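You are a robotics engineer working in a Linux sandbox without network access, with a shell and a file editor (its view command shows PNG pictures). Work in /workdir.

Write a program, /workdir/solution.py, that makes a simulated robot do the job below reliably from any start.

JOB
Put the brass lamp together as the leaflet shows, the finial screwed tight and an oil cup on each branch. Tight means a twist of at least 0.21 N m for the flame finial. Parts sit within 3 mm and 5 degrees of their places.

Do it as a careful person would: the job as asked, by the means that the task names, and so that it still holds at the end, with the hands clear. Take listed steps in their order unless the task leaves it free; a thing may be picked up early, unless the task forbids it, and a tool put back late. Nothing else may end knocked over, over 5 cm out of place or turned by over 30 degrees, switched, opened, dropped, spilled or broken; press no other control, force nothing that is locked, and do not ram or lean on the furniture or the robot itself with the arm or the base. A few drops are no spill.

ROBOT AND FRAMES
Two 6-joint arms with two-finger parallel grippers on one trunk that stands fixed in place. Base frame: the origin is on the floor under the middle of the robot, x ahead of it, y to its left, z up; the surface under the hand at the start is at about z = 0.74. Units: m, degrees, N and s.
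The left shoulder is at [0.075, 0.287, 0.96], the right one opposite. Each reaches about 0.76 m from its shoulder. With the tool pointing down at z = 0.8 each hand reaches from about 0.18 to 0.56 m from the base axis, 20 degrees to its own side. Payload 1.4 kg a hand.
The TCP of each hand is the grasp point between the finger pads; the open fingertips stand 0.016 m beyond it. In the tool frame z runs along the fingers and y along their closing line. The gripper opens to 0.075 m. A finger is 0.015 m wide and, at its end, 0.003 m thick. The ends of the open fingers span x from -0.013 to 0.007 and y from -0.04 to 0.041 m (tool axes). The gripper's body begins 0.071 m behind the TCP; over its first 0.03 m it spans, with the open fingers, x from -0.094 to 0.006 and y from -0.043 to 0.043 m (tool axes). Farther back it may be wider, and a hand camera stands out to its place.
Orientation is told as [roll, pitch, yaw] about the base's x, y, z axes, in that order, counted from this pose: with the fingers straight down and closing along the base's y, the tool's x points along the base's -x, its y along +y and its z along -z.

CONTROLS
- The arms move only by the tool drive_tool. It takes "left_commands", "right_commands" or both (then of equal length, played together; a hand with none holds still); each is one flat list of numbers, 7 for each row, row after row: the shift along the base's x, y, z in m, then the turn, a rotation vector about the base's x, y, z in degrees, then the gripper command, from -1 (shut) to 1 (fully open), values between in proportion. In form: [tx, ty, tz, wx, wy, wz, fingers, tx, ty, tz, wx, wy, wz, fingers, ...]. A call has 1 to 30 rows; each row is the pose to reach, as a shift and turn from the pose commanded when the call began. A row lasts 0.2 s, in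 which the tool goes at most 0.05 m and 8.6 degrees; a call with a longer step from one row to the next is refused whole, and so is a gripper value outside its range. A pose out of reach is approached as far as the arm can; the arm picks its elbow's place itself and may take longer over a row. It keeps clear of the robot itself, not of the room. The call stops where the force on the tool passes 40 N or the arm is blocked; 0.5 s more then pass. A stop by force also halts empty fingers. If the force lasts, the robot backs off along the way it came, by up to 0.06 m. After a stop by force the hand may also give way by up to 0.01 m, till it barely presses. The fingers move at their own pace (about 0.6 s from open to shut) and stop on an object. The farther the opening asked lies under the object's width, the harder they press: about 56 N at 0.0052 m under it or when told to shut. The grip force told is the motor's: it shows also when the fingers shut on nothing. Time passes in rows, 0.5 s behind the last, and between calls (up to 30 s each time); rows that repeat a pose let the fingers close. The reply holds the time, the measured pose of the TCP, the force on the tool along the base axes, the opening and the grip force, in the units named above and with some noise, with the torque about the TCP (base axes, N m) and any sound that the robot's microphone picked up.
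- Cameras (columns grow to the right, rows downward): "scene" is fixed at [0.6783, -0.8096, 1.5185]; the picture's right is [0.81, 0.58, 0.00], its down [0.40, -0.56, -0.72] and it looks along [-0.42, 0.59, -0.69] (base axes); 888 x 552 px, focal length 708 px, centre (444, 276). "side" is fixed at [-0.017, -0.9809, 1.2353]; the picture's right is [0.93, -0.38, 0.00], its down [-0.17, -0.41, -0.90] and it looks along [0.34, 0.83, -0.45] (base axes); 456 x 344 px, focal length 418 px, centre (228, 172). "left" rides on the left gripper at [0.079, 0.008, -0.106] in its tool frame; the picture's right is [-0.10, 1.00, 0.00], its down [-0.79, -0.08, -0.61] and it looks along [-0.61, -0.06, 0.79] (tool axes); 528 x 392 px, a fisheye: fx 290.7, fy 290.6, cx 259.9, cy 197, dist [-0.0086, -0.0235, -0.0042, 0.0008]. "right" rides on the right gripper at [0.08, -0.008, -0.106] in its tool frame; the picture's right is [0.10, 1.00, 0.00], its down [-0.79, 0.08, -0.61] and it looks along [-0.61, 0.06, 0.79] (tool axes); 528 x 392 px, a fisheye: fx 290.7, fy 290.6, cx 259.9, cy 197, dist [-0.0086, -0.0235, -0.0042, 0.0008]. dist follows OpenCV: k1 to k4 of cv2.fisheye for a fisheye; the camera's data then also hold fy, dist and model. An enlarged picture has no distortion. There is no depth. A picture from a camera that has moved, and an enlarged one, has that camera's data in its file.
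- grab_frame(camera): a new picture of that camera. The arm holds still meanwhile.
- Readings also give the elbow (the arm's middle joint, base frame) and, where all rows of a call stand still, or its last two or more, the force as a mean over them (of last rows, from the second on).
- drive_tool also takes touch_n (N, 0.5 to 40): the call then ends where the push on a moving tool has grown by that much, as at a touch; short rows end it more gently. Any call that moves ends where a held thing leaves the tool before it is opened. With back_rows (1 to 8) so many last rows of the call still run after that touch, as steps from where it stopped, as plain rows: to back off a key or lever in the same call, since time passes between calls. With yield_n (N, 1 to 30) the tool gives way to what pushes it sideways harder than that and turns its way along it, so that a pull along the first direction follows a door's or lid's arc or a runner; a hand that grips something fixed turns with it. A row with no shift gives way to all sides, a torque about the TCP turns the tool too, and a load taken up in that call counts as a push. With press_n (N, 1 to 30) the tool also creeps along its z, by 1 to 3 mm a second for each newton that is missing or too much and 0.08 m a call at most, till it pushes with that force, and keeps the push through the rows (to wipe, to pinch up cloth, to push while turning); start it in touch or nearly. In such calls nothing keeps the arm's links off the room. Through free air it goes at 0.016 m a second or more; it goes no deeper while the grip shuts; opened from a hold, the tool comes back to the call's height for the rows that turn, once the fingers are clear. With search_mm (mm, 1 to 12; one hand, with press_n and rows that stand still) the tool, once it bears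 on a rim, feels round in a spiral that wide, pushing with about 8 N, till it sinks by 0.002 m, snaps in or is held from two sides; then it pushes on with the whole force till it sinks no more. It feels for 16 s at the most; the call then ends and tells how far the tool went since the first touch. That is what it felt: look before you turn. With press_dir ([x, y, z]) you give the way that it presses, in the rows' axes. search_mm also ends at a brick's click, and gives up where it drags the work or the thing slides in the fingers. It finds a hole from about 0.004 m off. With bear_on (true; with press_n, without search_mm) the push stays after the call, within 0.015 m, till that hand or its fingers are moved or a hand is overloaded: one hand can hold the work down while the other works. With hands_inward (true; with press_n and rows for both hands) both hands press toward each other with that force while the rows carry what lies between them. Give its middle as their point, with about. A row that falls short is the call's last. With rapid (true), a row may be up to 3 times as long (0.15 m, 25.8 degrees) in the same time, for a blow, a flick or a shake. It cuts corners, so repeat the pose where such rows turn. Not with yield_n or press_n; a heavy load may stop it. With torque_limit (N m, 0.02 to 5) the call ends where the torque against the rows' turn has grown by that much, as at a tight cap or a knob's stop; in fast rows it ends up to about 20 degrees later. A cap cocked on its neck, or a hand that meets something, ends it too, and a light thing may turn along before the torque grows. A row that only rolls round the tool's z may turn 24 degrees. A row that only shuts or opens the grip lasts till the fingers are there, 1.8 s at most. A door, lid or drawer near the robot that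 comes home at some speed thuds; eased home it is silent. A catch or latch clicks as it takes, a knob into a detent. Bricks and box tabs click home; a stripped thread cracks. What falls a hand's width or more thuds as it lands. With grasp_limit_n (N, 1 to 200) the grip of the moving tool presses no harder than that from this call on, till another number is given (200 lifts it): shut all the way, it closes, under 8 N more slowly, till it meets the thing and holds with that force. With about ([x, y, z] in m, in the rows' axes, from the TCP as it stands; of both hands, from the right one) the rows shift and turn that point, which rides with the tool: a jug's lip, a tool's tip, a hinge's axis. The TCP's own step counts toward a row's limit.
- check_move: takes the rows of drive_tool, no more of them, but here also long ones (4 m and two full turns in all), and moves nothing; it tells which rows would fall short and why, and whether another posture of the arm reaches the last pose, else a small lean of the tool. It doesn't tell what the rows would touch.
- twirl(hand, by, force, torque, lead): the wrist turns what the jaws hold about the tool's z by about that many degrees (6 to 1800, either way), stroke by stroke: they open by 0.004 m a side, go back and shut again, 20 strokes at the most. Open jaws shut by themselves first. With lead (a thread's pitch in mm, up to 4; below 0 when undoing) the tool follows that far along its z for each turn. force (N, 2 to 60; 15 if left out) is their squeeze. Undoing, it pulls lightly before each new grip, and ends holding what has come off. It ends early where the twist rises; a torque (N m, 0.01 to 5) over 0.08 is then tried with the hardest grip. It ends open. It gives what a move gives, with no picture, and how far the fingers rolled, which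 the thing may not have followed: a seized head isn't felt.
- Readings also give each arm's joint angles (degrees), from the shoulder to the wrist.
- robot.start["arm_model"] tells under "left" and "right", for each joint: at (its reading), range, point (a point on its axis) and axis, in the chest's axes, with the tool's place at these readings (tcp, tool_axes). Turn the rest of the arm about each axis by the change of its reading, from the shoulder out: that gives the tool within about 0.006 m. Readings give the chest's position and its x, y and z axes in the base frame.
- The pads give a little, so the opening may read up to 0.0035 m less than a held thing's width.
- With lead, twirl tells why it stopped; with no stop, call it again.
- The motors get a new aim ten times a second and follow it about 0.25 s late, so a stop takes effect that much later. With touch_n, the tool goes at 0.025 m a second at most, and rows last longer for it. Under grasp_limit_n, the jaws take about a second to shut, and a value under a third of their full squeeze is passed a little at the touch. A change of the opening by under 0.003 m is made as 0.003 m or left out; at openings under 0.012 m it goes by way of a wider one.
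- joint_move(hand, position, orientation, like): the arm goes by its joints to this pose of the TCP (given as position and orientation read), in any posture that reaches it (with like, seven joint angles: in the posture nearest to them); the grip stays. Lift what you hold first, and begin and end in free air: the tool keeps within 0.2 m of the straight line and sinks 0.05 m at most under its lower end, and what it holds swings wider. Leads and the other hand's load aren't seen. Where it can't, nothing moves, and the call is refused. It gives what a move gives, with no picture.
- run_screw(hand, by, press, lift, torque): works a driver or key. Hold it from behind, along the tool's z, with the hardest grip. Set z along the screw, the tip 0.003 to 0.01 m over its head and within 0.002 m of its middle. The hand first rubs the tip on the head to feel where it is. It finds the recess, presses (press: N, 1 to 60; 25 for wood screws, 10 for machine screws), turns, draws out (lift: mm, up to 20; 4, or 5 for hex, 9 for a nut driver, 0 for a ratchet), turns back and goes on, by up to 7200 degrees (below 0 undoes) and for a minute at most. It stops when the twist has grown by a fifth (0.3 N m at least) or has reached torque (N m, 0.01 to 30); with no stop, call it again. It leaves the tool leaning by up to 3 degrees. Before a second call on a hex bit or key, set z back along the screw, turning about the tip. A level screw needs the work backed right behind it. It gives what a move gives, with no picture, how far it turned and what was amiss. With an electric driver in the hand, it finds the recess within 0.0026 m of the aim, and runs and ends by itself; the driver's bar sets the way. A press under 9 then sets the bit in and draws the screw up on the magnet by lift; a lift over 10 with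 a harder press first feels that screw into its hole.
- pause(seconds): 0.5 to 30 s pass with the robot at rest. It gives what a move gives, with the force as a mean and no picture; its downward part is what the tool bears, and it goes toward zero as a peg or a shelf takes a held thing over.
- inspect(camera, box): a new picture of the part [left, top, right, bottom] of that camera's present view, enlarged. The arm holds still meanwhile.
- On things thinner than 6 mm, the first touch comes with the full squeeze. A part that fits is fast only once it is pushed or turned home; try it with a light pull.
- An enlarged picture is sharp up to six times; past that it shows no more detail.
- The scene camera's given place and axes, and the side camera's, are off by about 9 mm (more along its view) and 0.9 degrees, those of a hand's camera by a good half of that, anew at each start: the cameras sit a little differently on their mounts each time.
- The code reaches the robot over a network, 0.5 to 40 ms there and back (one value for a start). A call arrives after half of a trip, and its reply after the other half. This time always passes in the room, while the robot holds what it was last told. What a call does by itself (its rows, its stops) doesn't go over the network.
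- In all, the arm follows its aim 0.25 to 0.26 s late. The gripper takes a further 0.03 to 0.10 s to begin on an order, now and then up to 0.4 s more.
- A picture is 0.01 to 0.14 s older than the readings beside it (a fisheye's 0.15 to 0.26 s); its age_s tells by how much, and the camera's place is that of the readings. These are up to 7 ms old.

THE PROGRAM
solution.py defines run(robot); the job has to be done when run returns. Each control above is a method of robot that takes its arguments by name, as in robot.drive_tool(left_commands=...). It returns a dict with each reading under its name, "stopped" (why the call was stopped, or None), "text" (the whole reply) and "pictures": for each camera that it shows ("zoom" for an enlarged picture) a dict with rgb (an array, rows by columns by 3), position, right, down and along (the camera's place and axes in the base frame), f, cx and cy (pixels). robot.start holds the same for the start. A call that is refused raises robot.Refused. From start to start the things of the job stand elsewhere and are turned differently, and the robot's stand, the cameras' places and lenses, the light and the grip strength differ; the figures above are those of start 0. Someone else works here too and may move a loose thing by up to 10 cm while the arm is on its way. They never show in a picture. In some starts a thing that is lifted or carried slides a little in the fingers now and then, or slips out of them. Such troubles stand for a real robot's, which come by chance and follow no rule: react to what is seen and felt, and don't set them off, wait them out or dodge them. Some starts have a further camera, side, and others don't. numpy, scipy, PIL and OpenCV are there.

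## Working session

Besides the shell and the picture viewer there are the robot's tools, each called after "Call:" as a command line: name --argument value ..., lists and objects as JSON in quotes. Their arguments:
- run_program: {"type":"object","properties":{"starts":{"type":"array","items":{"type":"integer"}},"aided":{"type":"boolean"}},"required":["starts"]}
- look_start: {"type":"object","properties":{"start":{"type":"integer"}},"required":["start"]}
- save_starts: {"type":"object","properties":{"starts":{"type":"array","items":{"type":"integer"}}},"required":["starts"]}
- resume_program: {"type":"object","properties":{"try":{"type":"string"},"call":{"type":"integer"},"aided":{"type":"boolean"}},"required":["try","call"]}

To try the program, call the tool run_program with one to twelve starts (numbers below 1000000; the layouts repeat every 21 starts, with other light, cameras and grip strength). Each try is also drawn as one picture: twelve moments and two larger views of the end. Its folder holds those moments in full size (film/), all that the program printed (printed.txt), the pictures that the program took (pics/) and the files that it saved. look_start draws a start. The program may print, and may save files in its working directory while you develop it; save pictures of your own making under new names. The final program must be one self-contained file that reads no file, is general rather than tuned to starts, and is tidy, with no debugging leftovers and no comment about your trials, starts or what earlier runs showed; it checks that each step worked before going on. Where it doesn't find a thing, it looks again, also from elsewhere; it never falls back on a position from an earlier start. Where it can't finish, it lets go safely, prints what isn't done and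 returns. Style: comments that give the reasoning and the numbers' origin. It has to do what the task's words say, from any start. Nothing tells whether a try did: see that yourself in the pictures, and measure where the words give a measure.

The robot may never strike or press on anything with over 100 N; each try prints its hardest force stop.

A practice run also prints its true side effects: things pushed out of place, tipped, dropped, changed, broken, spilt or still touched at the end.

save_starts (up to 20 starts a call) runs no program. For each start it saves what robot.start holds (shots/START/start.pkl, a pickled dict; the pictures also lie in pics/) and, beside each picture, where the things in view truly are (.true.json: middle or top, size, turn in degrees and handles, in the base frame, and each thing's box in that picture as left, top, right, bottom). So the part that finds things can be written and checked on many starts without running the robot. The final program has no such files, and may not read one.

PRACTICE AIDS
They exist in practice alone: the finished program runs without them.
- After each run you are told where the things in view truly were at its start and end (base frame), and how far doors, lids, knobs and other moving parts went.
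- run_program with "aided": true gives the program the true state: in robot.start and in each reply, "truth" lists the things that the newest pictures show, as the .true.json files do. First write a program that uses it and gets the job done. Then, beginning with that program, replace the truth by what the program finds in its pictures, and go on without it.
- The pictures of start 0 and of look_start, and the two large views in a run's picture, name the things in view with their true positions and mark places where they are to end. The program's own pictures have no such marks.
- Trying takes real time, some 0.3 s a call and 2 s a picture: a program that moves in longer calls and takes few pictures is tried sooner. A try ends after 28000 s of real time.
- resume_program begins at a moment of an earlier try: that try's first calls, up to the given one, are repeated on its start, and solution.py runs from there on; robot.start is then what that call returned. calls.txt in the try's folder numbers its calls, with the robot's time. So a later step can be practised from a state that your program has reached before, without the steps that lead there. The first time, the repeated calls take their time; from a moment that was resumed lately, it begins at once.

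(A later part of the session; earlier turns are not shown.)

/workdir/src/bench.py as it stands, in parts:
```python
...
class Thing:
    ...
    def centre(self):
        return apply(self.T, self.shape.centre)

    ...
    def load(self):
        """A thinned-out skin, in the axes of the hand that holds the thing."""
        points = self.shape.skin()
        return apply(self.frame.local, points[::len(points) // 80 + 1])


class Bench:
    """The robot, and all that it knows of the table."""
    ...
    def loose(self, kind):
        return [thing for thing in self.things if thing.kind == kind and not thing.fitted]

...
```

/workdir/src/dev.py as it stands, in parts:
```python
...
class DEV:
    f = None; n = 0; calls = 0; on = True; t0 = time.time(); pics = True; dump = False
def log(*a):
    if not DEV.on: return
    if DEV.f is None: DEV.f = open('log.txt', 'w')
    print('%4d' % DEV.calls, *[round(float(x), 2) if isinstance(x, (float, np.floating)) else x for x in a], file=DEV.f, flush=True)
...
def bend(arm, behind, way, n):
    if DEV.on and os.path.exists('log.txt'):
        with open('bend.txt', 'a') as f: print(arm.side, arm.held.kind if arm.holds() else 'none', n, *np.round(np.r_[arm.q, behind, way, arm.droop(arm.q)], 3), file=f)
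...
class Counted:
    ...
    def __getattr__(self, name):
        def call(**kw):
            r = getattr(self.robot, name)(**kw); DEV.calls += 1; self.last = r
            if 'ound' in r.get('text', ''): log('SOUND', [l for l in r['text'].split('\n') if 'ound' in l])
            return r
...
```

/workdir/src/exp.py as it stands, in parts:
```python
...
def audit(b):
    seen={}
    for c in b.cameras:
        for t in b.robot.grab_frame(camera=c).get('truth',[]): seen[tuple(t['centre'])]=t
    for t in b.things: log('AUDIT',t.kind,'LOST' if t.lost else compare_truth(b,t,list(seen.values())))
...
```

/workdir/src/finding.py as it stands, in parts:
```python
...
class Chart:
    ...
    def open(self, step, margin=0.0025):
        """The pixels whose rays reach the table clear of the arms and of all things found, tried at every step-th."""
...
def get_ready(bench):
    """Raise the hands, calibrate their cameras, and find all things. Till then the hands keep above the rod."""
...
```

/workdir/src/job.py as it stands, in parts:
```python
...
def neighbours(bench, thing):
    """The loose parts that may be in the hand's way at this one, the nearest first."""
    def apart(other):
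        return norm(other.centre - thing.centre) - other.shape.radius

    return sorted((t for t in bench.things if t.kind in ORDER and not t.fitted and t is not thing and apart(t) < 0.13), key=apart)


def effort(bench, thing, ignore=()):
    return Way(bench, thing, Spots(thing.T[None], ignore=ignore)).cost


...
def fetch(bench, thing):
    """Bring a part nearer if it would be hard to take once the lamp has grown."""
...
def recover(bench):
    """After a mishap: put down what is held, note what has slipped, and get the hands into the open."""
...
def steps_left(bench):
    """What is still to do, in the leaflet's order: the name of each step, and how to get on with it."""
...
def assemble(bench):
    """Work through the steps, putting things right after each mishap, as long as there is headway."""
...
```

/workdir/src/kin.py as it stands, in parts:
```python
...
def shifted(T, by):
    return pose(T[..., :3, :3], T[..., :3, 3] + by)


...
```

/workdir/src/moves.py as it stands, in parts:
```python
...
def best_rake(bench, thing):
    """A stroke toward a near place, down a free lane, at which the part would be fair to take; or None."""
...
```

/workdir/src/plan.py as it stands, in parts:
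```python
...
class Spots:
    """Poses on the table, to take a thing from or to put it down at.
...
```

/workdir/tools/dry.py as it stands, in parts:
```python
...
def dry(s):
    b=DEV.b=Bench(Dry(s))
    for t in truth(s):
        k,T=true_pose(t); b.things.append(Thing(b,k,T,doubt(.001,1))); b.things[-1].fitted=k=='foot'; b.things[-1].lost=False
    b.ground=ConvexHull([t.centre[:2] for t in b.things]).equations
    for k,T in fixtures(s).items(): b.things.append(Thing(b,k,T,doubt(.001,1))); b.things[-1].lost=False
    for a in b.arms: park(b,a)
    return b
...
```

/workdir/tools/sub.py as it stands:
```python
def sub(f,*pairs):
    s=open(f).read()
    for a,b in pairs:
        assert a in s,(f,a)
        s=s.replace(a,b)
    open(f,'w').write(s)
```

```bash
cd /workdir; cat src/job.py
```

```text
from turns import *
from finding import *


# --- The job -------------------------------------------------------------------------------------------------

YAWS = turn(UP, np.arange(0, 360, 15.0))
SOCKETS = pose(turn(UP, np.arange(0, 360, 90.0))) @ pose(p=[0.0185, 0, 0.018])
PIN = [0.06, 0, 0.0217]     # where a cup sits on its branch
TRIES = 12      # at one step, counting those that only make it possible


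def seats_for(bench, kind):
    """The free places on the lamp for a part of this kind."""
    taken = bench.fitted(kind)
    if kind == 'branch':
        places = [T for T in SOCKETS if all(norm(T[:2, 3] - other.frame.local[:2, 3]) > 0.01 for other in taken)]
        return Seats(kind, bench.fitted('ring') * len(places), places)
    if kind == 'cup':
        free = [branch for branch in bench.fitted('branch') if all(cup.frame.parent is not branch.frame for cup in taken)]
        return Seats(kind, [branch for branch in free for _ in YAWS], np.tile(pose(YAWS, PIN), (len(free), 1, 1)))
    return Seats(kind, bench.fitted('foot') * len(YAWS), pose(YAWS, [0, 0, LEVELS[kind]]))


def lamp_to_be(bench, kind):
    """Points of the lamp as it will stand when a part of this kind is due, its branches turned any way."""
    clouds = [np.zeros((0, 3))]
    for earlier in dict.fromkeys(ORDER[:ORDER.index(kind) + (kind in PEGS)]):
        places = pose(p=[0, 0, LEVELS.get(earlier, LEVELS['ring'])])
        if earlier in PEGS:
            places = places @ pose(YAWS) @ SOCKETS[0] @ pose(p=np.multiply(PIN, earlier == 'cup'))
        clouds.append(apply(bench.fitted('foot')[0].T @ places, SHAPE[earlier].skin()[::8]).reshape(-1, 3))
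    return np.vstack(clouds)


@contextmanager
def supposing(bench, points=np.zeros((0, 3)), ring=0.0):
    """Plan as if these points were in the way, too, and the ring were turned by so many degrees."""
    frame = bench.fitted('ring')[0].frame if ring else bench.fitted('foot')[0].frame
    before = bench.clutter, frame.local
    bench.clutter, frame.local = np.vstack([bench.clutter, points]), frame.local @ pose(turn(UP, ring))
    try:
        yield
    finally:
        bench.clutter, frame.local = before


def free_spots(bench, thing):
    """A few free places on the table near the arms, each with the thing turned and laid in all ways."""
    foot = bench.fitted('foot')[0].T[:3, 3]
    places = np.array([(x, y, TABLE) for x in np.arange(0.26, 0.58, 0.015) for y in np.arange(-0.5, 0.5, 0.015)])
    others = np.vstack([bench.clutter] + [t.skin() for t in bench.things if t is not thing])
    room = cKDTree(others[:, :2]).query(places[:, :2])[0] - thing.shape.radius
    margin = -(places[:, :2] @ bench.ground[:, :2].T + bench.ground[:, 2]).max(1) - thing.shape.radius / 2
    far = norm((places[:, None] - np.array(list(SHOULDER.values())))[..., :2])
    cost = (np.exp(-room / 0.02) * 3 + 50 * (room < 0.012) + np.exp(-margin / 0.01) + np.exp((0.15 - norm(places - foot)) / 0.02)
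            + np.exp((far.min(1) - 0.52) / 0.04) + np.exp((0.27 - far.min(1)) / 0.03))
    chosen = []
    for handy in (far.max(1) - 0.58, far[:, 0] - 0.5, far[:, 1] - 0.5, far.max(1) - 0.58):     # for both arms, or one
        chosen.append(places[np.argmin(cost + np.minimum(np.exp(handy / 0.03), 4))])
        cost = cost + 3 * (norm(places - chosen[-1]) < 0.07)
    yaws = turn(UP, np.arange(0, 360, 30.0))
    poses = [laid(thing.kind, rest, yaws, place) for place in chosen for rest in RESTS[thing.kind][:PUT_WAYS.get(thing.kind, 1)]]
    return np.vstack(poses)


def shift_part(bench, thing, seats, direct=np.inf):
    """Move a part on the table to where it is better to take for the seats; false if nothing is gained."""
    spots = free_spots(bench, thing)
    onward = np.zeros(len(spots))
    if seats:
        alike = 12 if thing.kind in ROUND else 1
        onward = np.repeat([Way(bench, thing, seats, T, FAIR + 2, 120).cost for T in spots[::alike]], alike)
    way = Way(bench, thing, Spots(spots, 2 * onward))
    log('RELAY', thing.kind, direct, onward.min(), way.cost, way.arm and (way.arm.side, onward[way.seat]))  # DEV
    if not way.arm or onward[way.seat] > direct - 0.8:
        return False
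    take(bench, way.arm, thing, way.grip)
    put_down(bench, way.arm, spots, 2 * onward)
    thing.failures.pop()
    return True


def neighbours(bench, thing):
    """The loose parts that may be in the hand's way at this one, the nearest first."""
    def apart(other):
        return norm(other.centre - thing.centre) - other.shape.radius

    return sorted((t for t in bench.things if t.kind in ORDER and not t.fitted and t is not thing and apart(t) < 0.13), key=apart)


def effort(bench, thing, ignore=()):
    return Way(bench, thing, Spots(thing.T[None], ignore=ignore)).cost


def ease(bench, thing):
    """Make a part easier to take: clear a neighbour away if that is what it needs, else rake it nearer."""
    others = neighbours(bench, thing)
    stroke = () if effort(bench, thing, others) < FAIR + 1 else best_rake(bench, thing)
    if stroke:
        return rake(bench, thing, *stroke)
    if not any(shift_part(bench, other, None) for other in sorted(others, key=lambda t: round(min(effort(bench, thing, [t]), 9)))):
        raise Trouble(f'the {thing.kind} is out of reach')


def fetch(bench, thing):
    """Bring a part nearer if it would be hard to take once the lamp has grown."""
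    for _ in range(8):
        try:
            find_all(bench)
            with supposing(bench, lamp_to_be(bench, thing.kind)):
                cost = effort(bench, thing, neighbours(bench, thing))
            log('fetch', thing.kind, cost)  # DEV
            if cost < FAIR + 1:
                return
            DEV.save(bench)  # DEV
            if not shift_part(bench, thing, None):
                ease(bench, thing)
        except Trouble as trouble:
            log('TROUBLE', trouble)  # DEV
            recover(bench)


def ring_turns(bench):
    """Turns of the ring to think of, the smallest first. It is led by a branch, so it needs one."""
    return sorted(range(-160, 181, 20), key=abs) if 0 < len(bench.fitted('branch')) < 4 else [0]


def advance(bench, kind):
    """Take one step toward fitting a part of this kind: fit it, or make that possible."""
    seats, best = seats_for(bench, kind), (np.inf, None, None, 0)
    for degrees in ring_turns(bench):
        toll = 0.5 * bool(degrees) + abs(degrees) / 250
        with supposing(bench, ring=degrees):
            for thing in bench.loose(kind):
                way = Way(bench, thing, seats, limit=best[0] - toll)
                best = (way.cost + toll, thing, way, degrees) if way.arm else best
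        if best[0] < toll + 1.6:
            break
    cost, thing, way, degrees = best
    log('PLAN', kind, cost, way and (way.arm.side, way.grip, way.seat), degrees)  # DEV
    if way is None or way.cost > FAIR:
        anywhere = seats
        if len(ring_turns(bench)) > 1:
            anywhere = Seats(kind, bench.fitted('ring') * 12, pose(YAWS[::2]) @ SOCKETS[0], ignore=bench.fitted(kind))
        for other in sorted(bench.loose(kind), key=lambda t: t is not thing):
            if shift_part(bench, other, anywhere, way.cost if way else np.inf):
                return
    if way is None:
        return ease(bench, min(bench.loose(kind), key=lambda t: effort(bench, t, neighbours(bench, t))))
    if degrees:
        return turn_ring(bench, degrees)
    take(bench, way.arm, thing, way.grip)
    try:
        fitting = Fitting(bench, way.arm, seats)
    except Trouble:     # it sits in the fingers otherwise than planned
        return put_down(bench, way.arm, free_spots(bench, thing))
    fitting.run()


def aim_branches(bench):
    """Turn the ring so that all four pins are in reach, as it will not turn once the finial is tight."""
    grips, costs = Grips.of('cup'), []
    plain = np.flatnonzero((grips.cost < 0.3) & (grips.T[:, 2, 2] < -0.65) & (grips.T[:, 2, 0] < 0.3))
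    turns = range(-45, 45, 10)
    for degrees in (0, *turns):
        with supposing(bench, lamp_top(bench), degrees):
            spaces, worst = [Space(bench, arm, other=False) for arm in bench.arms], 0
            for branch in bench.fitted('branch'):
                seats, cost = Seats('cup', [branch] * 6, pose(YAWS[:6], PIN)), 9
                T, pads = seats.poses @ grips.T[plain, None], grips.pad[plain]
                for space in spaces:
                    cost = cheapest(seats.bound(space.arm, T, pads[:, None]),
                                    lambda i, j: seats.surcharge(space, T[i, j], pads[i], 0.047), cost)[0]
                worst = max(worst, cost)
        costs.append(worst + 0.4 * bool(degrees))
        if costs[0] < 0.8:
            break
    log('AIM', np.array(costs))  # DEV
    bench.aimed = True
    turn_ring(bench, (0, *turns)[np.argmin(costs)])


def lamp_top(bench):
    foot = bench.fitted('foot')[0].T
    return np.vstack([apply(foot @ pose(p=[0, 0, LEVELS[kind]]), SHAPE[kind].skin()) for kind in ('bowl', 'bead', 'finial')])


def recover(bench):
    """After a mishap: put down what is held, note what has slipped, and get the hands into the open."""
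    for arm in sorted(bench.arms, key=lambda arm: arm.held is None):
        for attempt in range(3):
            try:
                arm.relax()
                if arm.holds():
                    arm.follow([shifted(arm.T, 0.01 * UP)], free=False)
                    put_down(bench, arm, free_spots(bench, arm.held))
                elif arm.held:
                    arm.held.frame.put(arm.held.T, doubt(0.01, 10))
                    arm.held.lost, arm.held = True, None
                if attempt or Space(bench, arm).clearance(arm.q, arm.width) < 0.01:
                    let_go(bench, arm, 0.004)
                park(bench, arm)
                break
            except Trouble as trouble:
                log('TROUBLE in recovery', trouble)  # DEV


def follow_lamp(bench):
    """Make sure of where the lamp stands: it is loose, and may have been pushed."""
    foot, = bench.fitted('foot')
    if glance(bench, 'scene', foot) is False:
        foot.frame.loosen(resting(0.035, 3))
        log('LAMP MOVED')  # DEV
        if not glance(bench, 'scene', foot):
            look_from(bench, bench.arms[0], *LOOKOUTS[0])


def check_lamp(bench):
    """Look the finished lamp over, with the hands clear. A cup that has come off is put on again."""
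    for arm in bench.arms:
        park(bench, arm)
    for cup in bench.fitted('cup'):
        branch, = (thing for thing in bench.things if thing.frame is cup.frame.parent)
        cup.frame.loosen(doubt(0.001, 2))
        cup.lost = not witnessed(bench, cup, branch)
        if cup.lost or not seated(cup):
            cup.fitted = False
            cup.frame.put(cup.T, doubt(0.002, 2))
            raise Trouble('a cup is not on its seat')
    for arm in bench.arms:
        park(bench, arm)
    bench.checked = True


def steps_left(bench):
    """What is still to do, in the leaflet's order: the name of each step, and how to get on with it."""
    steps = []
    for n, kind in enumerate(ORDER):
        if kind == 'bowl' and not bench.aimed:
            steps.append(('turning the branches into reach', aim_branches))
        if len(bench.fitted(kind)) <= ORDER[:n].count(kind):
            steps.append((f'fitting a {kind}', partial(advance, kind=kind)))
        if kind == 'finial' and not bench.tight:
            steps.append(('tightening the finial', lambda bench: Spanner(bench).run()))
    return steps + [('looking the lamp over', check_lamp)] * (not bench.checked)


def assemble(bench):
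    """Work through the steps, putting things right after each mishap, as long as there is headway."""
    if not bench.fitted('dish'):  # DEV
      for thing in bench.things:
        if thing.kind in ORDER:
            fetch(bench, thing)
    tries = Counter()
    while steps_left(bench):
        left = len(steps_left(bench))
        tries[left] += 1
        if tries[left] > TRIES:
            return
        try:
            DEV.save(bench)  # DEV
            if tries[left] > 1:
                follow_lamp(bench)
            review(bench, Chart(bench, bench.snap('scene')))
            find_all(bench)
            steps_left(bench)[0][1](bench)
        except Trouble as trouble:
            log('TROUBLE', trouble)  # DEV
            recover(bench)
```

```bash
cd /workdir
cat tools/dry.py tools/dryall.sh tools/t9.py tools/g.sh tools/l.sh tools/ck.py tools/sub.py; tail -30 v/dry18.txt
```

```text
"""Kinematic dry run: perfect arms, no pictures."""
from sim0 import *
import warnings; warnings.simplefilter("ignore")
import job, exp, dev, moves, turns
from job import *
class Dry:
    Refused=RuntimeError
    def __init__(self,s):
        self.start=pickle.load(open(f'/workdir/shots/{s}/start.pkl','rb')); self.T={a:read_pose(self.start,a) for a in SIDES}; self.w={a:.075 for a in SIDES}; self.n=0
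    def check_move(self,**kw): return {}
    def drive_tool(self,**kw):
        self.n+=1; DEV.calls+=1
        for a in SIDES:
            if a+'_commands' in kw:
                r=np.reshape(kw[a+'_commands'],(-1,7))[-1]; self.T[a]=nudged(self.T[a],np.r_[r[:3],np.radians(r[3:6])])
                self.w[a]=(r[6]+1)*.0375 if r[6]>-1 else DEV.width if 'grasp_limit_n' in kw else self.w[a]*(r[6]>-1 or DEV.b.arms[a=='right'].held is not None)
        out={'stopped':None,'text':''}
        for a in SIDES:
            out.update({a+'_position':self.T[a][:3,3],a+'_orientation':Rotation.from_matrix(self.T[a][:3,:3]@DOWN).as_euler('xyz',degrees=True),a+'_grip_width':self.w[a],a+'_contact_force':[0,0,0],a+'_ft_torque':[0,0,0]})
        return out
Arm.FRICTION=np.zeros(6); Arm.BACKLASH=0
Bench.snap=lambda *a,**k:None
Bench.measure=lambda *a,**k:True
Spanner.run=lambda s:(s.rehearse(),withdraw(s.bench,s.arm),setattr(s.bench,'tight',True),s.finial.frame.put(s.foot.T@s.finial.place,doubt(.001,1),s.foot.frame))
DEV.save=lambda b:None
def found(b):
    for t in b.lost(): t.lost=False
job.find_all=found; job.review=lambda *a:None; job.Chart=lambda *a:None
def fixtures(s):
    f='/workdir/v/fix%d.pkl'%(s%21)
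    return pickle.load(open(f,'rb'))
def dry(s):
    b=DEV.b=Bench(Dry(s))
    for t in truth(s):
        k,T=true_pose(t); b.things.append(Thing(b,k,T,doubt(.001,1))); b.things[-1].fitted=k=='foot'; b.things[-1].lost=False
    b.ground=ConvexHull([t.centre[:2] for t in b.things]).equations
    for k,T in fixtures(s).items(): b.things.append(Thing(b,k,T,doubt(.001,1))); b.things[-1].lost=False
    for a in b.arms: park(b,a)
    return b
def cheat(b,thing):
    s=seats_for(b,thing.kind); thing.frame.put(s.poses[0],doubt(.001,1),s.holders[0].frame); thing.fitted=True
    for a in b.arms: a.held=None
if __name__=='__main__':
    for s in map(int,sys.argv[1:]) if sys.argv[1:] else range(21):
        DEV.on=True; DEV.f=open('/workdir/v/dry%d.txt'%s,'w'); DEV.calls=0
        b=dry(s); t0=time.time(); end='ok'
        try: assemble(b); end='ok' if not steps_left(b) else 'LEFT '+steps_left(b)[0][0]
        except Trouble as e: end='FAILED %s'%e
        out=[]
        for l in open('/workdir/v/dry%d.txt'%s):
            w=l.split()[1:]
            if w[0]=='PLAN': out.append(w[1][:2]+w[2][:3]+('@'+w[-1] if w[-1]!='0' else ''))
            elif w[0]=='RELAY': out.append('R(%s %s)'%(w[1][:2],w[3][:3]))
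            elif w[0] in('RAKE','FORK'): out.append(w[0].lower())
            elif w[0]=='TROUBLE': out.append('['+' '.join(w[1:6])+']')
        print(s,'%ds'%(time.time()-t0),b.robot.n,end,' '.join(out)[:420],flush=True)
#!/bin/bash
cd /workdir/tools; export OMP_NUM_THREADS=1 OPENBLAS_NUM_THREADS=1
echo ${@:-$(seq 0 20)} | xargs -n1 -P2 python3 dry.py > ../v/dall.txt 2>&1; sort -n ../v/dall.txt
from dry import *
for s in map(int,sys.argv[1:]):
    DEV.on=True; DEV.f=open('/workdir/v/dry%d.txt'%s,'w'); b=dry(s); t0=time.time()
    for t in b.things:
        if t.kind in ORDER: fetch(b,t)
    out=[]
    for l in open('/workdir/v/dry%d.txt'%s):
        w=l.split()[1:]
        if w[0]=='fetch' and float(w[2])>2.5: out.append(w[1][:2]+w[2])
        elif w[0]=='put': out.append('put')
        elif w[0]=='RAKE': out.append('rake(%s)'%w[2])
        elif w[0]=='stroke': out.append('<%s>'%' '.join(w[1:5]))
        elif w[0]=='TROUBLE': out.append('['+' '.join(w[1:7])+']')
    print(s,'%ds'%(time.time()-t0),' '.join(out)[:400],flush=True)
#!/bin/bash
# g.sh RUN pattern
grep -v "settle\|^ *File\|^ *[~^]*$" /workdir/runs/$1*/log.txt | grep -E "$2" | cut -c1-${3:-140}
#!/bin/bash
# l.sh RUN_startS from to [cols] : log between two call numbers, without the chatter
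awk -v a=$2 -v b=$3 '$1>=a && $1<=b' /workdir/runs/$1*/log.txt | grep -vE "guess|blob|CKPT|SURVEY${5:+|$5}" | sed 's/  */ /g' | cut -c1-${4:-130}
from sim0 import *
import exp, glob, warnings; warnings.simplefilter('ignore')
DEV.on=False
def ck(run,call):
    b=pickle.load(open(glob.glob('/workdir/runs/%s*/ckpt_%d.pkl'%(run,call))[0],'rb'))[0]; exp.reshape(b); return b
def sub(f,*pairs):
    s=open(f).read()
    for a,b in pairs:
        assert a in s,(f,a)
        s=s.replace(a,b)
    open(f,'w').write(s)
  44 in hand 38.7 [ 0.  0. -0. -0. -0.  0.]
  44 put down stout [38.  -3.5 74. ] -120.0 [0. 0. 1.]
  48    down 4.0 [-0.1  0.   4.   0.1  0.1 -0. ] [0 0 0]
  49    down -1.0 [-0.1  0.1 -1.1  0.1  0.2 -0. ] [0 0 0]
  50    down -6.0 [-0.1  0.1 -6.1  0.2  0.3 -0. ] [0 0 0]
  51    down -10.0 [ -0.1   0.1 -10.1   0.2   0.3  -0. ] [0 0 0]
  54 fetch branch inf
  54 RELAY branch inf 0.0 inf None
  54 RELAY branch inf 0.0 1.37 ('right', np.float64(0.0))
  58       settle [-0. -0. -0.  0.  0. -0.] [ 0.  0. -0.  0.  0.  0.]
  59       settle [-0. -0. -0.  0. -0. -0.] [ 0.  0. -0.  0.  0.  0.]
  59 before close [ 0.  0.  0. -0.  0.  0.]
  60 closed 11.6 11.6
  61 in hand 11.6 [ 0.  0.  0.  0. -0.  0.]
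  61 put down branch [43.9 26.7 75.7] 60.0 [-0.4  0.   0.9]
  64    down 4.0 [-0. -0.  4. -0.  0.  0.] [0 0 0]
  65    down -1.0 [-0. -0. -1. -0.  0.  0.] [0 0 0]
  66    down -6.0 [-0. -0. -6. -0.  0.  0.] [0 0 0]
  67    down -10.0 [ -0.  -0. -10.  -0.   0.   0.] [0 0 0]
  70 fetch branch inf
  70 RELAY branch inf 0.0 inf None
  70 TROUBLE the branch is out of reach
  77 fetch branch inf
  77 RELAY branch inf 0.0 inf None
  77 TROUBLE the branch is out of reach
  79 fetch branch inf
  79 RELAY branch inf 0.0 inf None
  79 TROUBLE the branch is out of reach
  81 fetch cup 0.25
  81 fetch finial 0.78
```

```bash
cd /workdir; grep -v "settle\|down\|close\|in hand" v/dry18.txt | cut -c1-150; python3 - <<'E'
import json,glob
f=sorted(glob.glob('shots/18/**/*scene*.true.json',recursive=True))[0]
for t in json.load(open(f)) if isinstance(json.load(open(f)),list) else json.load(open(f))['things']:
    print({k:v for k,v in t.items() if k in('name','centre','tilt','turn','yaw')})
E
ls shots/18 shots/18/pics
```

```text
   2 fetch dish 0.51
   2 fetch stout 0.42
   2 fetch ring 0.87
   2 fetch slim 0.25
   2 fetch bowl 0.37
   2 fetch bead 1.19
   2 fetch branch 1.32
   2 fetch cup 0.25
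   2 fetch branch 2.17
   2 fetch cup 0.23
   2 fetch branch inf
   2 RELAY branch inf 0.0 inf None
   2       stroke right 1.12 0.0 26.19 [ 0.9  0.5 -0. ]
   2 RAKE branch right [ 76.9 -12.3  75.3] [-0.   0.8 -0.5] [ 0.9  0.5 -0. ] 80.0
   6    raking [ 0.  0. -3.  0.  0.  0.] [0 0 0]
   7    raked [-69.3 -40.   -3.   -0.    0.   -0. ] [0 0 0]
   8 fetch branch 0.69
   8 fetch cup 0.22
   8 fetch branch inf
   8 RELAY branch inf 0.0 inf None
   8 RELAY branch inf 0.0 inf None
   8 RELAY branch inf 0.0 1.14 ('right', np.float64(0.0))
  23 fetch branch inf
  23 RELAY branch inf 0.0 inf None
  23       stroke right 3.55 6.0 4.23 [ 1. -0. -0.]
  23 RAKE branch right [75.  -5.  75.3] [-0.  -0.8 -0.5] [ 1. -0. -0.] 80.0
  28    raking [-0. -0. -3. -0.  0. -0.] [0 0 0]
  29    raked [-80.   0.  -3.  -0.  -0.  -0.] [0 0 0]
  30 fetch branch inf
  30 RELAY branch inf 0.0 inf None
  30       stroke right 0.8 0.0 9.91 [ 1. -0. -0.]
  30 RAKE branch right [70.1 -5.1 75.4] [-0.3 -0.8 -0.6] [ 1. -0. -0.] 80.0
  34    raking [ 0.  0. -3. -0.  0.  0.] [0 0 0]
  35    raked [-80.   0.  -3.  -0.   0.   0.] [0 0 0]
  36 fetch branch inf
  36 RELAY branch inf 0.0 inf None
  36 RELAY stout inf 0.0 0.4 ('left', np.float64(0.0))
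  54 fetch branch inf
  54 RELAY branch inf 0.0 inf None
  54 RELAY branch inf 0.0 1.37 ('right', np.float64(0.0))
  70 fetch branch inf
  70 RELAY branch inf 0.0 inf None
  70 TROUBLE the branch is out of reach
  77 fetch branch inf
  77 RELAY branch inf 0.0 inf None
  77 TROUBLE the branch is out of reach
  79 fetch branch inf
  79 RELAY branch inf 0.0 inf None
  79 TROUBLE the branch is out of reach
  81 fetch cup 0.25
  81 fetch finial 0.78
{'name': 'lamp foot', 'centre': [0.497, 0.046, 0.849], 'yaw': -88.0, 'tilt': 0}
{'name': 'drip dish', 'centre': [0.652, 0.236, 0.75], 'yaw': -28.0, 'tilt': 0}
{'name': 'stout lamp stem', 'centre': [0.641, 0.063, 0.76], 'yaw': -92.0, 'tilt': 0}
{'name': 'branch ring', 'centre': [0.473, 0.384, 0.749], 'yaw': 93.0, 'tilt': 0}
{'name': 'slim lamp stem', 'centre': [0.416, 0.224, 0.765], 'yaw': -68.0, 'tilt': 0}
{'name': 'star oil bowl', 'centre': [0.661, 0.449, 0.753], 'yaw': 120.0, 'tilt': 0}
{'name': 'lamp bead', 'centre': [0.495, 0.191, 0.747], 'yaw': 81.0, 'tilt': 0}
{'name': 'lamp branch', 'centre': [0.577, -0.101, 0.753], 'yaw': 8.0, 'tilt': 21}
{'name': 'small oil cup', 'centre': [0.441, -0.192, 0.754], 'yaw': 97.0, 'tilt': 0}
{'name': 'lamp branch', 'centre': [0.595, -0.316, 0.748], 'yaw': 57.0, 'tilt': 90}
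{'name': 'small oil cup', 'centre': [0.419, -0.315, 0.754], 'yaw': 35.0, 'tilt': 0}
{'name': 'lamp branch', 'centre': [0.743, -0.144, 0.753], 'yaw': -31.0, 'tilt': 21}
{'name': 'small oil cup', 'centre': [0.362, -0.185, 0.754], 'yaw': -99.0, 'tilt': 0}
{'name': 'lamp branch', 'centre': [0.729, -0.046, 0.748], 'yaw': 98.0, 'tilt': 90}
{'name': 'small oil cup', 'centre': [0.409, -0.084, 0.754], 'yaw': 42.0, 'tilt': 0}
{'name': 'flame finial', 'centre': [0.37, 0.023, 0.749], 'yaw': 46.0, 'tilt': 101}
shots/18:
pics
start.pkl

shots/18/pics:
000_left.json
000_left.png
000_left.true.json
000_right.json
000_right.png
000_right.true.json
000_scene.json
000_scene.png
000_scene.true.json
000_side.json
000_side.png
000_side.true.json
```

```bash
cd /workdir/tools; export OMP_NUM_THREADS=1; cat > t10.py <<'E'
from dry import *
DEV.on=True; DEV.f=open('/workdir/v/dry18.txt','w'); b=dry(18)
br=b.loose('branch')
for t in br: print(t.centre, t.T[2,:3])
t=br[3]
for dx in (0,.02,.04,.06,.08,.1,.12,.14,.16):
    T=shifted(t.T,[-dx,0,0]); t0=time.time()
    print(dx, round(Way(b,t,Spots(T[None]),T).cost,2), round(Way(b,t,Spots(T[None],ignore=neighbours(b,t)),T).cost,2), round(Way(b,t,Spots(T[None],ignore=[x for x in b.things if x is not t]),T).cost,2),time.time()-t0)
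E
python3 t10.py
```

```text
[ 0.6 -0.1  0.8] [-0.4  0.   0.9]
[ 0.6 -0.3  0.7] [0.1 1.  0. ]
[ 0.7 -0.1  0.8] [-0.4  0.   0.9]
[ 0.7 -0.   0.7] [0.1 1.  0. ]
0 inf inf inf 2.642216444015503
0.02 inf inf inf 0.03518366813659668
0.04 inf inf inf 0.03691244125366211
0.06 inf inf inf 0.038841962814331055
0.08 inf 5.41 5.29 0.04744291305541992
0.1 4.01 3.56 3.35 0.04973888397216797
0.12 3.35 3.35 3.15 0.04795265197753906
0.14 3.08 3.08 3.08 0.05023550987243652
0.16 3.15 3.15 3.06 0.059847354888916016
```

```bash
cd /workdir/tools; export OMP_NUM_THREADS=1; cat > t10.py <<'E'
from dry import *
np.set_printoptions(precision=3)
DEV.on=True; DEV.f=open('/workdir/v/dry18.txt','w'); b=dry(18)
br=b.loose('branch')
fetch(b,br[2])
t=br[3]
old=job.shift_part
def sp(b,th,seats,*a):
    if th is t:
        print('at',th.centre,[ (o.kind,o.centre[:2]) for o in neighbours(b,t)],effort(b,t),effort(b,t,neighbours(b,t)))
    r=old(b,th,seats,*a); print('   shift',th.kind,r,th.centre); return r
job.shift_part=sp
fetch(b,t)
E
python3 t10.py
```

```text
at [ 0.728 -0.046  0.748] [('branch', array([ 0.691, -0.174])), ('branch', array([ 0.577, -0.101])), ('stout', array([0.641, 0.063]))] inf inf
   shift branch False [ 0.728 -0.046  0.748]
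   shift branch False [ 0.691 -0.174  0.752]
   shift branch True [0.41  0.145 0.753]
at [ 0.728 -0.046  0.748] [('branch', array([ 0.691, -0.174])), ('stout', array([0.641, 0.063]))] inf inf
   shift branch False [ 0.728 -0.046  0.748]
at [ 0.668 -0.046  0.748] [('branch', array([ 0.691, -0.174])), ('stout', array([0.641, 0.063]))] inf inf
   shift branch False [ 0.668 -0.046  0.748]
at [ 0.608 -0.046  0.748] [('stout', array([0.641, 0.063])), ('branch', array([ 0.691, -0.174]))] 3.3679721358323484 3.3679721358323484
   shift branch False [ 0.608 -0.046  0.748]
   shift stout True [ 0.38  -0.035  0.76 ]
at [ 0.608 -0.046  0.748] [('branch', array([ 0.691, -0.174]))] 3.367972135832311 3.367972135832311
   shift branch False [ 0.608 -0.046  0.748]
   shift branch True [0.455 0.295 0.753]
at [ 0.608 -0.046  0.748] [] 3.367972135832352 3.367972135832352
   shift branch False [ 0.608 -0.046  0.748]
at [ 0.608 -0.046  0.748] [] 3.3679721358324306 3.3679721358324306
   shift branch False [ 0.608 -0.046  0.748]
at [ 0.608 -0.046  0.748] [] 3.3679721358324306 3.3679721358324306
   shift branch False [ 0.608 -0.046  0.748]
```

```bash
cd /workdir/src; export PYTHONPATH=../tools; python3 - <<'E'
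from sub import sub
sub('job.py',("way = Way(bench, thing, Spots(spots, 2 * onward))","way = Way(bench, thing, Spots(spots, 2 * onward, drop=0.002))"),
("    stroke = () if effort(bench, thing, others) < FAIR + 1 else best_rake(bench, thing)\n",
 "    crowded = effort(bench, thing, others) < min(effort(bench, thing) - 0.5, FAIR + 1)\n    stroke = () if crowded else best_rake(bench, thing)\n"))
sub('../tools/dry.py',("Arm.FRICTION=np.zeros(6); Arm.BACKLASH=0","Arm.FRICTION=np.zeros(6); Arm.BACKLASH=0; WEIGHT.update({k:0 for k in WEIGHT})"))
E
cd ../tools; timeout 570 ./dryall.sh 18 0 1 2 3 4
```

```text
    from arm import *
    from arm import *
    from arm import *
    from arm import *
    from arm import *
    from arm import *
    from belief import *
    from belief import *
    from belief import *
    from belief import *
    from belief import *
    from belief import *
    from bench import *
    from bench import *
    from bench import *
    from bench import *
    from bench import *
    from bench import *
    from edges import *
    from edges import *
    from edges import *
    from edges import *
    from edges import *
    from edges import *
    from grips import *
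    from grips import *
    from grips import *
    from grips import *
    from grips import *
    from grips import *
    from job import *
    from job import *
    from job import *
    from job import *
    from job import *
    from job import *
    from kin import *
    from kin import *
    from kin import *
    from kin import *
    from kin import *
    from kin import *
    from models import *
    from models import *
    from models import *
    from models import *
    from models import *
    from models import *
    from moves import *
    from moves import *
    from moves import *
    from moves import *
    from moves import *
    from moves import *
    from plan import *
    from plan import *
    from plan import *
    from plan import *
    from plan import *
    from plan import *
    from shapes import *
    from shapes import *
    from shapes import *
    from shapes import *
    from shapes import *
    from shapes import *
    from sim0 import *
    from sim0 import *
    from sim0 import *
    from sim0 import *
    from sim0 import *
    from sim0 import *
    from space import *
    from space import *
    from space import *
    from space import *
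    from space import *
    from space import *
    from turns import *
    from turns import *
    from turns import *
    from turns import *
    from turns import *
    from turns import *
    from view import *
    from view import *
    from view import *
    from view import *
    from view import *
    from view import *
    import cv2
    import cv2
    import cv2
    import cv2
    import cv2
    import cv2
  File "/workdir/src/arm.py", line 1, in <module>
  File "/workdir/src/arm.py", line 1, in <module>
  File "/workdir/src/arm.py", line 1, in <module>
  File "/workdir/src/arm.py", line 1, in <module>
  File "/workdir/src/arm.py", line 1, in <module>
  File "/workdir/src/arm.py", line 1, in <module>
  File "/workdir/src/belief.py", line 1, in <module>
  File "/workdir/src/belief.py", line 1, in <module>
  File "/workdir/src/belief.py", line 1, in <module>
  File "/workdir/src/belief.py", line 1, in <module>
  File "/workdir/src/belief.py", line 1, in <module>
  File "/workdir/src/belief.py", line 1, in <module>
  File "/workdir/src/bench.py", line 1, in <module>
  File "/workdir/src/bench.py", line 1, in <module>
  File "/workdir/src/bench.py", line 1, in <module>
  File "/workdir/src/bench.py", line 1, in <module>
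  File "/workdir/src/bench.py", line 1, in <module>
  File "/workdir/src/bench.py", line 1, in <module>
  File "/workdir/src/edges.py", line 1, in <module>
  File "/workdir/src/edges.py", line 1, in <module>
  File "/workdir/src/edges.py", line 1, in <module>
  File "/workdir/src/edges.py", line 1, in <module>
  File "/workdir/src/edges.py", line 1, in <module>
  File "/workdir/src/edges.py", line 1, in <module>
  File "/workdir/src/grips.py", line 1, in <module>
  File "/workdir/src/grips.py", line 1, in <module>
  File "/workdir/src/grips.py", line 1, in <module>
  File "/workdir/src/grips.py", line 1, in <module>
  File "/workdir/src/grips.py", line 1, in <module>
  File "/workdir/src/grips.py", line 1, in <module>
  File "/workdir/src/job.py", line 1, in <module>
  File "/workdir/src/job.py", line 1, in <module>
  File "/workdir/src/job.py", line 1, in <module>
  File "/workdir/src/job.py", line 1, in <module>
  File "/workdir/src/job.py", line 1, in <module>
  File "/workdir/src/job.py", line 1, in <module>
  File "/workdir/src/kin.py", line 7, in <module>
  File "/workdir/src/kin.py", line 7, in <module>
  File "/workdir/src/kin.py", line 7, in <module>
  File "/workdir/src/kin.py", line 7, in <module>
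  File "/workdir/src/kin.py", line 7, in <module>
  File "/workdir/src/kin.py", line 7, in <module>
  File "/workdir/src/models.py", line 1, in <module>
  File "/workdir/src/models.py", line 1, in <module>
  File "/workdir/src/models.py", line 1, in <module>
  File "/workdir/src/models.py", line 1, in <module>
  File "/workdir/src/models.py", line 1, in <module>
  File "/workdir/src/models.py", line 1, in <module>
  File "/workdir/src/moves.py", line 1, in <module>
  File "/workdir/src/moves.py", line 1, in <module>
  File "/workdir/src/moves.py", line 1, in <module>
  File "/workdir/src/moves.py", line 1, in <module>
  File "/workdir/src/moves.py", line 1, in <module>
  File "/workdir/src/moves.py", line 1, in <module>
  File "/workdir/src/plan.py", line 1, in <module>
  File "/workdir/src/plan.py", line 1, in <module>
  File "/workdir/src/plan.py", line 1, in <module>
  File "/workdir/src/plan.py", line 1, in <module>
  File "/workdir/src/plan.py", line 1, in <module>
  File "/workdir/src/plan.py", line 1, in <module>
  File "/workdir/src/shapes.py", line 1, in <module>
  File "/workdir/src/shapes.py", line 1, in <module>
  File "/workdir/src/shapes.py", line 1, in <module>
  File "/workdir/src/shapes.py", line 1, in <module>
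  File "/workdir/src/shapes.py", line 1, in <module>
  File "/workdir/src/shapes.py", line 1, in <module>
  File "/workdir/src/space.py", line 1, in <module>
  File "/workdir/src/space.py", line 1, in <module>
  File "/workdir/src/space.py", line 1, in <module>
  File "/workdir/src/space.py", line 1, in <module>
  File "/workdir/src/space.py", line 1, in <module>
  File "/workdir/src/space.py", line 1, in <module>
  File "/workdir/src/turns.py", line 1, in <module>
  File "/workdir/src/turns.py", line 1, in <module>
  File "/workdir/src/turns.py", line 1, in <module>
  File "/workdir/src/turns.py", line 1, in <module>
  File "/workdir/src/turns.py", line 1, in <module>
  File "/workdir/src/turns.py", line 1, in <module>
  File "/workdir/src/view.py", line 1, in <module>
  File "/workdir/src/view.py", line 1, in <module>
  File "/workdir/src/view.py", line 1, in <module>
  File "/workdir/src/view.py", line 1, in <module>
  File "/workdir/src/view.py", line 1, in <module>
  File "/workdir/src/view.py", line 1, in <module>
  File "/workdir/tools/dry.py", line 2, in <module>
  File "/workdir/tools/dry.py", line 2, in <module>
  File "/workdir/tools/dry.py", line 2, in <module>
  File "/workdir/tools/dry.py", line 2, in <module>
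  File "/workdir/tools/dry.py", line 2, in <module>
  File "/workdir/tools/dry.py", line 2, in <module>
  File "/workdir/tools/sim0.py", line 2, in <module>
  File "/workdir/tools/sim0.py", line 2, in <module>
  File "/workdir/tools/sim0.py", line 2, in <module>
  File "/workdir/tools/sim0.py", line 2, in <module>
  File "/workdir/tools/sim0.py", line 2, in <module>
  File "/workdir/tools/sim0.py", line 2, in <module>
ModuleNotFoundError: No module named 'cv2'
ModuleNotFoundError: No module named 'cv2'
ModuleNotFoundError: No module named 'cv2'
ModuleNotFoundError: No module named 'cv2'
ModuleNotFoundError: No module named 'cv2'
ModuleNotFoundError: No module named 'cv2'
Traceback (most recent call last):
Traceback (most recent call last):
Traceback (most recent call last):
Traceback (most recent call last):
Traceback (most recent call last):
Traceback (most recent call last):
```

```bash
cd /workdir/tools; echo $PYTHONPATH; cat > ed <<'E'
#!/bin/bash
# ed <<'E' ... : python with sub() imported, cwd /workdir/src
cd /workdir/src; (echo "import sys; sys.path.insert(0,'/workdir/tools'); from sub import sub"; cat) | python3 -
E
chmod +x ed; sed -i 's/sort -n ..\/v\/dall.txt/sort -n ..\/v\/dall.txt | uniq | tail -25/' dryall.sh; timeout 570 ./dryall.sh 18 0 1 2 3 4
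```

```text
0 182s 356 ok di0.9 st1.0 ri0.9 sl0.3 br2.5 br2.8 R(br 1.0) br1.0 br3.2 R(br 1.0) br3.2@120 fork br2.2 br3.5@-60 R(br 1.0) fork br2.8 R(br 1.0) bo0.4 be1.2 fi1.1 cu0.3 cu0.3 cu0.4 cu0.4
1 64s 352 ok R(cu 0.0) R(fi 0.0) rake di0.9 st0.4 ri0.9 sl0.4 br2.2 br2.3 br3.1@-20 fork br2.5 brinf R(br 1.1) br2.1@-80 fork br1.3 bo0.3 be1.1 fi1.8 cu0.2 cu0.2 cu0.5 cu0.7
2 131s 345 ok R(cu 0.0) di0.9 st0.4 ri0.9 sl0.3 br2.2 br2.9 R(br 1.0) R(br 1.0) R(br 1.0) br3.0@60 fork br2.2 br3.5@80 R(br 1.0) fork br2.7 R(br 1.0) bo0.3 be1.2 fi1.6 cu0.2 cu0.2 cu0.3 cu3.2 R(cu 0.4) cu0.4
3 173s 345 ok di0.8 st0.5 ri0.9 sl0.3 br1.1 br2.7 R(br 1.0) R(br 1.0) R(br 1.0) br3.4@-40 R(br 1.0) R(br 1.0) fork br2.8 R(br 1.0) R(br 1.0) brinf R(br 1.0) br3.3@-100 fork br2.4 bo0.3 be1.1 fi3.1 R(fi 1.0) fi1.0 cu0.2 cu0.3 cu0.3 cu1.1
4 46s 347 ok R(br 0.0) rake R(br 0.0) rake R(br 0.0) di0.8 st0.4 ri0.9 sl0.4 br0.9 br2.3 br2.4 br3.4@-100 fork br2.5 bo0.3 be1.2 fiinf R(fi 1.0) fi1.0 cu0.2 cu0.2 cu0.3 cu0.9
18 155s 469 ok R(br 0.0) rake R(br 0.0) R(br 0.0) R(br 0.0) R(br 0.0) rake R(br 0.0) rake R(br 0.0) rake R(br 0.0) rake R(br 0.0) rake [no free way for the] [in recovery no free way] R(br 0.0) rake R(br 0.0) rake di0.8 st0.3 ri0.9 sl0.3 br1.6 br3.7@-80 R(br 1.1) R(br 1.1) br2.0@-40 fork br1.3 brinf R(br 1.1) br3.0@-20 fork br2.4 brinf R(br 1.1) rake brinf R(br 1.1) br3.2@100 fork [no free way for the] [in recovery no free way] br3.
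```

```bash
cd /workdir; cat > src/main.py <<'E'
from job import *


def run(robot):
    bench = Bench(robot)
    DEV.bench = bench  # DEV
    try:
        get_ready(bench)
        assemble(bench)
    except Trouble as trouble:
        print(f'Cannot go on: {trouble}.')
    left = [name for name, _ in steps_left(bench)]
    if left:
        recover(bench)
    print('Not done: ' + ', '.join(left) + '.' if left else 'The lamp is together and its finial is tight.')
E
tools/ed <<'E'
sub('exp.py',("from job import *\nimport sys","from main import *\nimport main, sys"))
sub('dev.py',("            r = getattr(self.robot, name)(**kw); DEV.calls += 1; self.last = r\n",
"            if DEV.calls > DEV.cap: DEV.cap = 1e9; raise TimeoutError('call cap')\n            r = getattr(self.robot, name)(**kw); DEV.calls += 1; self.last = r\n"),
("f = None; n = 0;","f = None; cap = 1e9; n = 0;"))
E
cat > solution.py <<'E'
import os; os.environ['OMP_NUM_THREADS']=os.environ['OPENBLAS_NUM_THREADS']='1'
import sys; sys.path.insert(0,'/workdir/src')
from exp import *
cv2.setNumThreads(1)
@guarded
def run(robot):
    DEV.cap=1700
    try: main.run(Counted(robot))
    finally: b=DEV.bench; log('LEFT',[s[0] for s in steps_left(b)]); audit(b)
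E
cp solution.py tools/sol_full.py; grep -v "settle\|down \|close\|in hand\|sink\|off \|face\|lowered\|seated" v/dry18.txt | cut -c1-130 | sed -n 18,90p
```

```text
   8 fetch cup 0.22
   8 fetch branch inf
   8 RELAY branch inf 0.0 inf None
   8 RELAY branch inf 0.0 inf None
   8 RELAY branch inf 0.0 1.14 ('right', np.float64(0.0))
  23 fetch branch inf
  23 RELAY branch inf 0.0 inf None
  23       stroke right 3.55 6.0 4.23 [ 1. -0. -0.]
  23 RAKE branch right [75.  -5.  75.3] [-0.  -0.8 -0.5] [ 1. -0. -0.] 80.0
  27    raking [-0. -0. -3. -0.  0. -0.] [0 0 0]
  28    raked [-80.   0.  -3.  -0.  -0.  -0.] [0 0 0]
  29 fetch branch inf
  29 RELAY branch inf 0.0 inf None
  29       stroke right 0.8 0.0 9.91 [ 1. -0. -0.]
  29 RAKE branch right [70.1 -5.1 75.4] [-0.3 -0.8 -0.6] [ 1. -0. -0.] 80.0
  33    raking [ 0.  0. -3. -0.  0.  0.] [0 0 0]
  34    raked [-80.   0.  -3.  -0.   0.   0.] [0 0 0]
  35 fetch branch inf
  35 RELAY branch inf 0.0 inf None
  35       stroke left 1.05 0.05 10.16 [ 1. -0. -0.]
  35       stroke right 0.55 0.0 10.23 [ 1. -0. -0.]
  35 RAKE branch right [63.6 -5.  75.7] [-0.   0.6 -0.8] [ 1. -0. -0.] 50.0
  40    raking [-0. -0. -3. -0.  0. -0.] [0 0 0]
  41    raked [-50.  -0.  -3.   0.   0.  -0.] [0 0 0]
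  42 fetch branch inf
  42 RELAY branch inf 0.0 inf None
  42       stroke left 1.02 0.0 10.58 [-0.3 -1.  -0. ]
  42 RAKE branch left [56.6 -5.5 75.7] [-0.   0.6 -0.8] [-0.3 -1.  -0. ] 50.0
  48    raking [ 0. -0. -3.  0.  0. -0.] [0 0 0]
  49    raked [12.9 48.3 -3.  -0.  -0.  -0. ] [0 0 0]
  50 fetch branch inf
  50 RELAY branch inf 0.0 inf None
  50       stroke right 0.4 0.0 15.93 [ 0.3  1.  -0. ]
  50 RAKE branch right [59.4  3.2 75.6] [-0.2  0.6 -0.7] [ 0.3  1.  -0. ] 50.0
  50 TROUBLE no free way for the left arm
  54 TROUBLE in recovery no free way for the left arm
  62 fetch branch inf
  62 RELAY branch inf 0.0 inf None
  62       stroke right 0.83 0.0 9.22 [ 0.3  1.  -0. ]
  62 RAKE branch right [57.4 -3.2 75.6] [-0.2 -0.6 -0.7] [ 0.3  1.  -0. ] 50.0
  67    raking [-0. -0. -3. -0.  0. -0.] [0 0 0]
  68    raked [-12.9 -48.3  -3.    0.   -0.   -0. ] [0 0 0]
  69 fetch branch inf
  69 RELAY branch inf 0.0 inf None
  69       stroke left 1.33 0.0 8.72 [-0.3 -1.  -0. ]
  69 RAKE branch left [55.9 -9.3 75.7] [-0.2  0.5 -0.8] [-0.3 -1.  -0. ] 50.0
  76    raking [ 0. -0. -3.  0.  0. -0.] [0 0 0]
  77    raked [12.9 48.3 -3.  -0.  -0.  -0. ] [0 0 0]
  78 fetch cup 0.25
  78 fetch finial 0.78
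  78 PLAN dish 0.89 ('left', np.int64(570), np.int64(4)) 0
 105 PLAN stout 0.39 ('left', np.int64(2668), np.int64(2)) 0
 131 PLAN ring 0.94 ('left', np.int64(3074), np.int64(11)) 0
 153 PLAN slim 0.38 ('right', np.int64(338), np.int64(1)) 0
 175 PLAN branch 1.67 ('left', np.int64(260), np.int64(0)) 0
 193 PLAN branch 3.73 ('right', np.int64(782), np.int64(0)) -80
 193 RELAY branch 2.91 1.11 6.49 ('right', np.float64(2.266042503958696))
 193 RELAY branch 2.91 1.11 4.06 ('right', np.float64(1.6483294205894876))
 209 PLAN branch 2.01 ('left', np.int64(259), np.int64(1)) -40
 209 FORK -40.0 -44.5 left [ 0.1 -0.6 -0.8] 77.0
 215    ring -0.0
 215 PLAN branch 1.35 ('left', np.int64(259), np.int64(1)) 0
 232 PLAN branch inf None 0
 232 RELAY branch inf 1.11 6.78 ('right', np.float64(2.3505733551439034))
 249 PLAN branch 3.04 ('left', np.int64(1403), np.int64(0)) -20
 249 FORK -20.0 -24.5 left [ 0.4 -0.6 -0.7] 37.0
 255    ring -0.0
 255 PLAN branch 2.46 ('left', np.int64(1403), np.int64(0)) 0
 271 PLAN branch inf None 0
 271 RELAY branch inf 1.12 inf None
 271       stroke right 1.06 0.0 7.73 [ 0.3  1.  -0. ]
 271 RAKE branch right [57.1 -3.1 75.7] [-0.2  0.5 -0.8] [ 0.3  1.  -0. ] 50.0
 276    raking [ 0.  0. -3. -0.  0. -0.] [0 0 0]
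```

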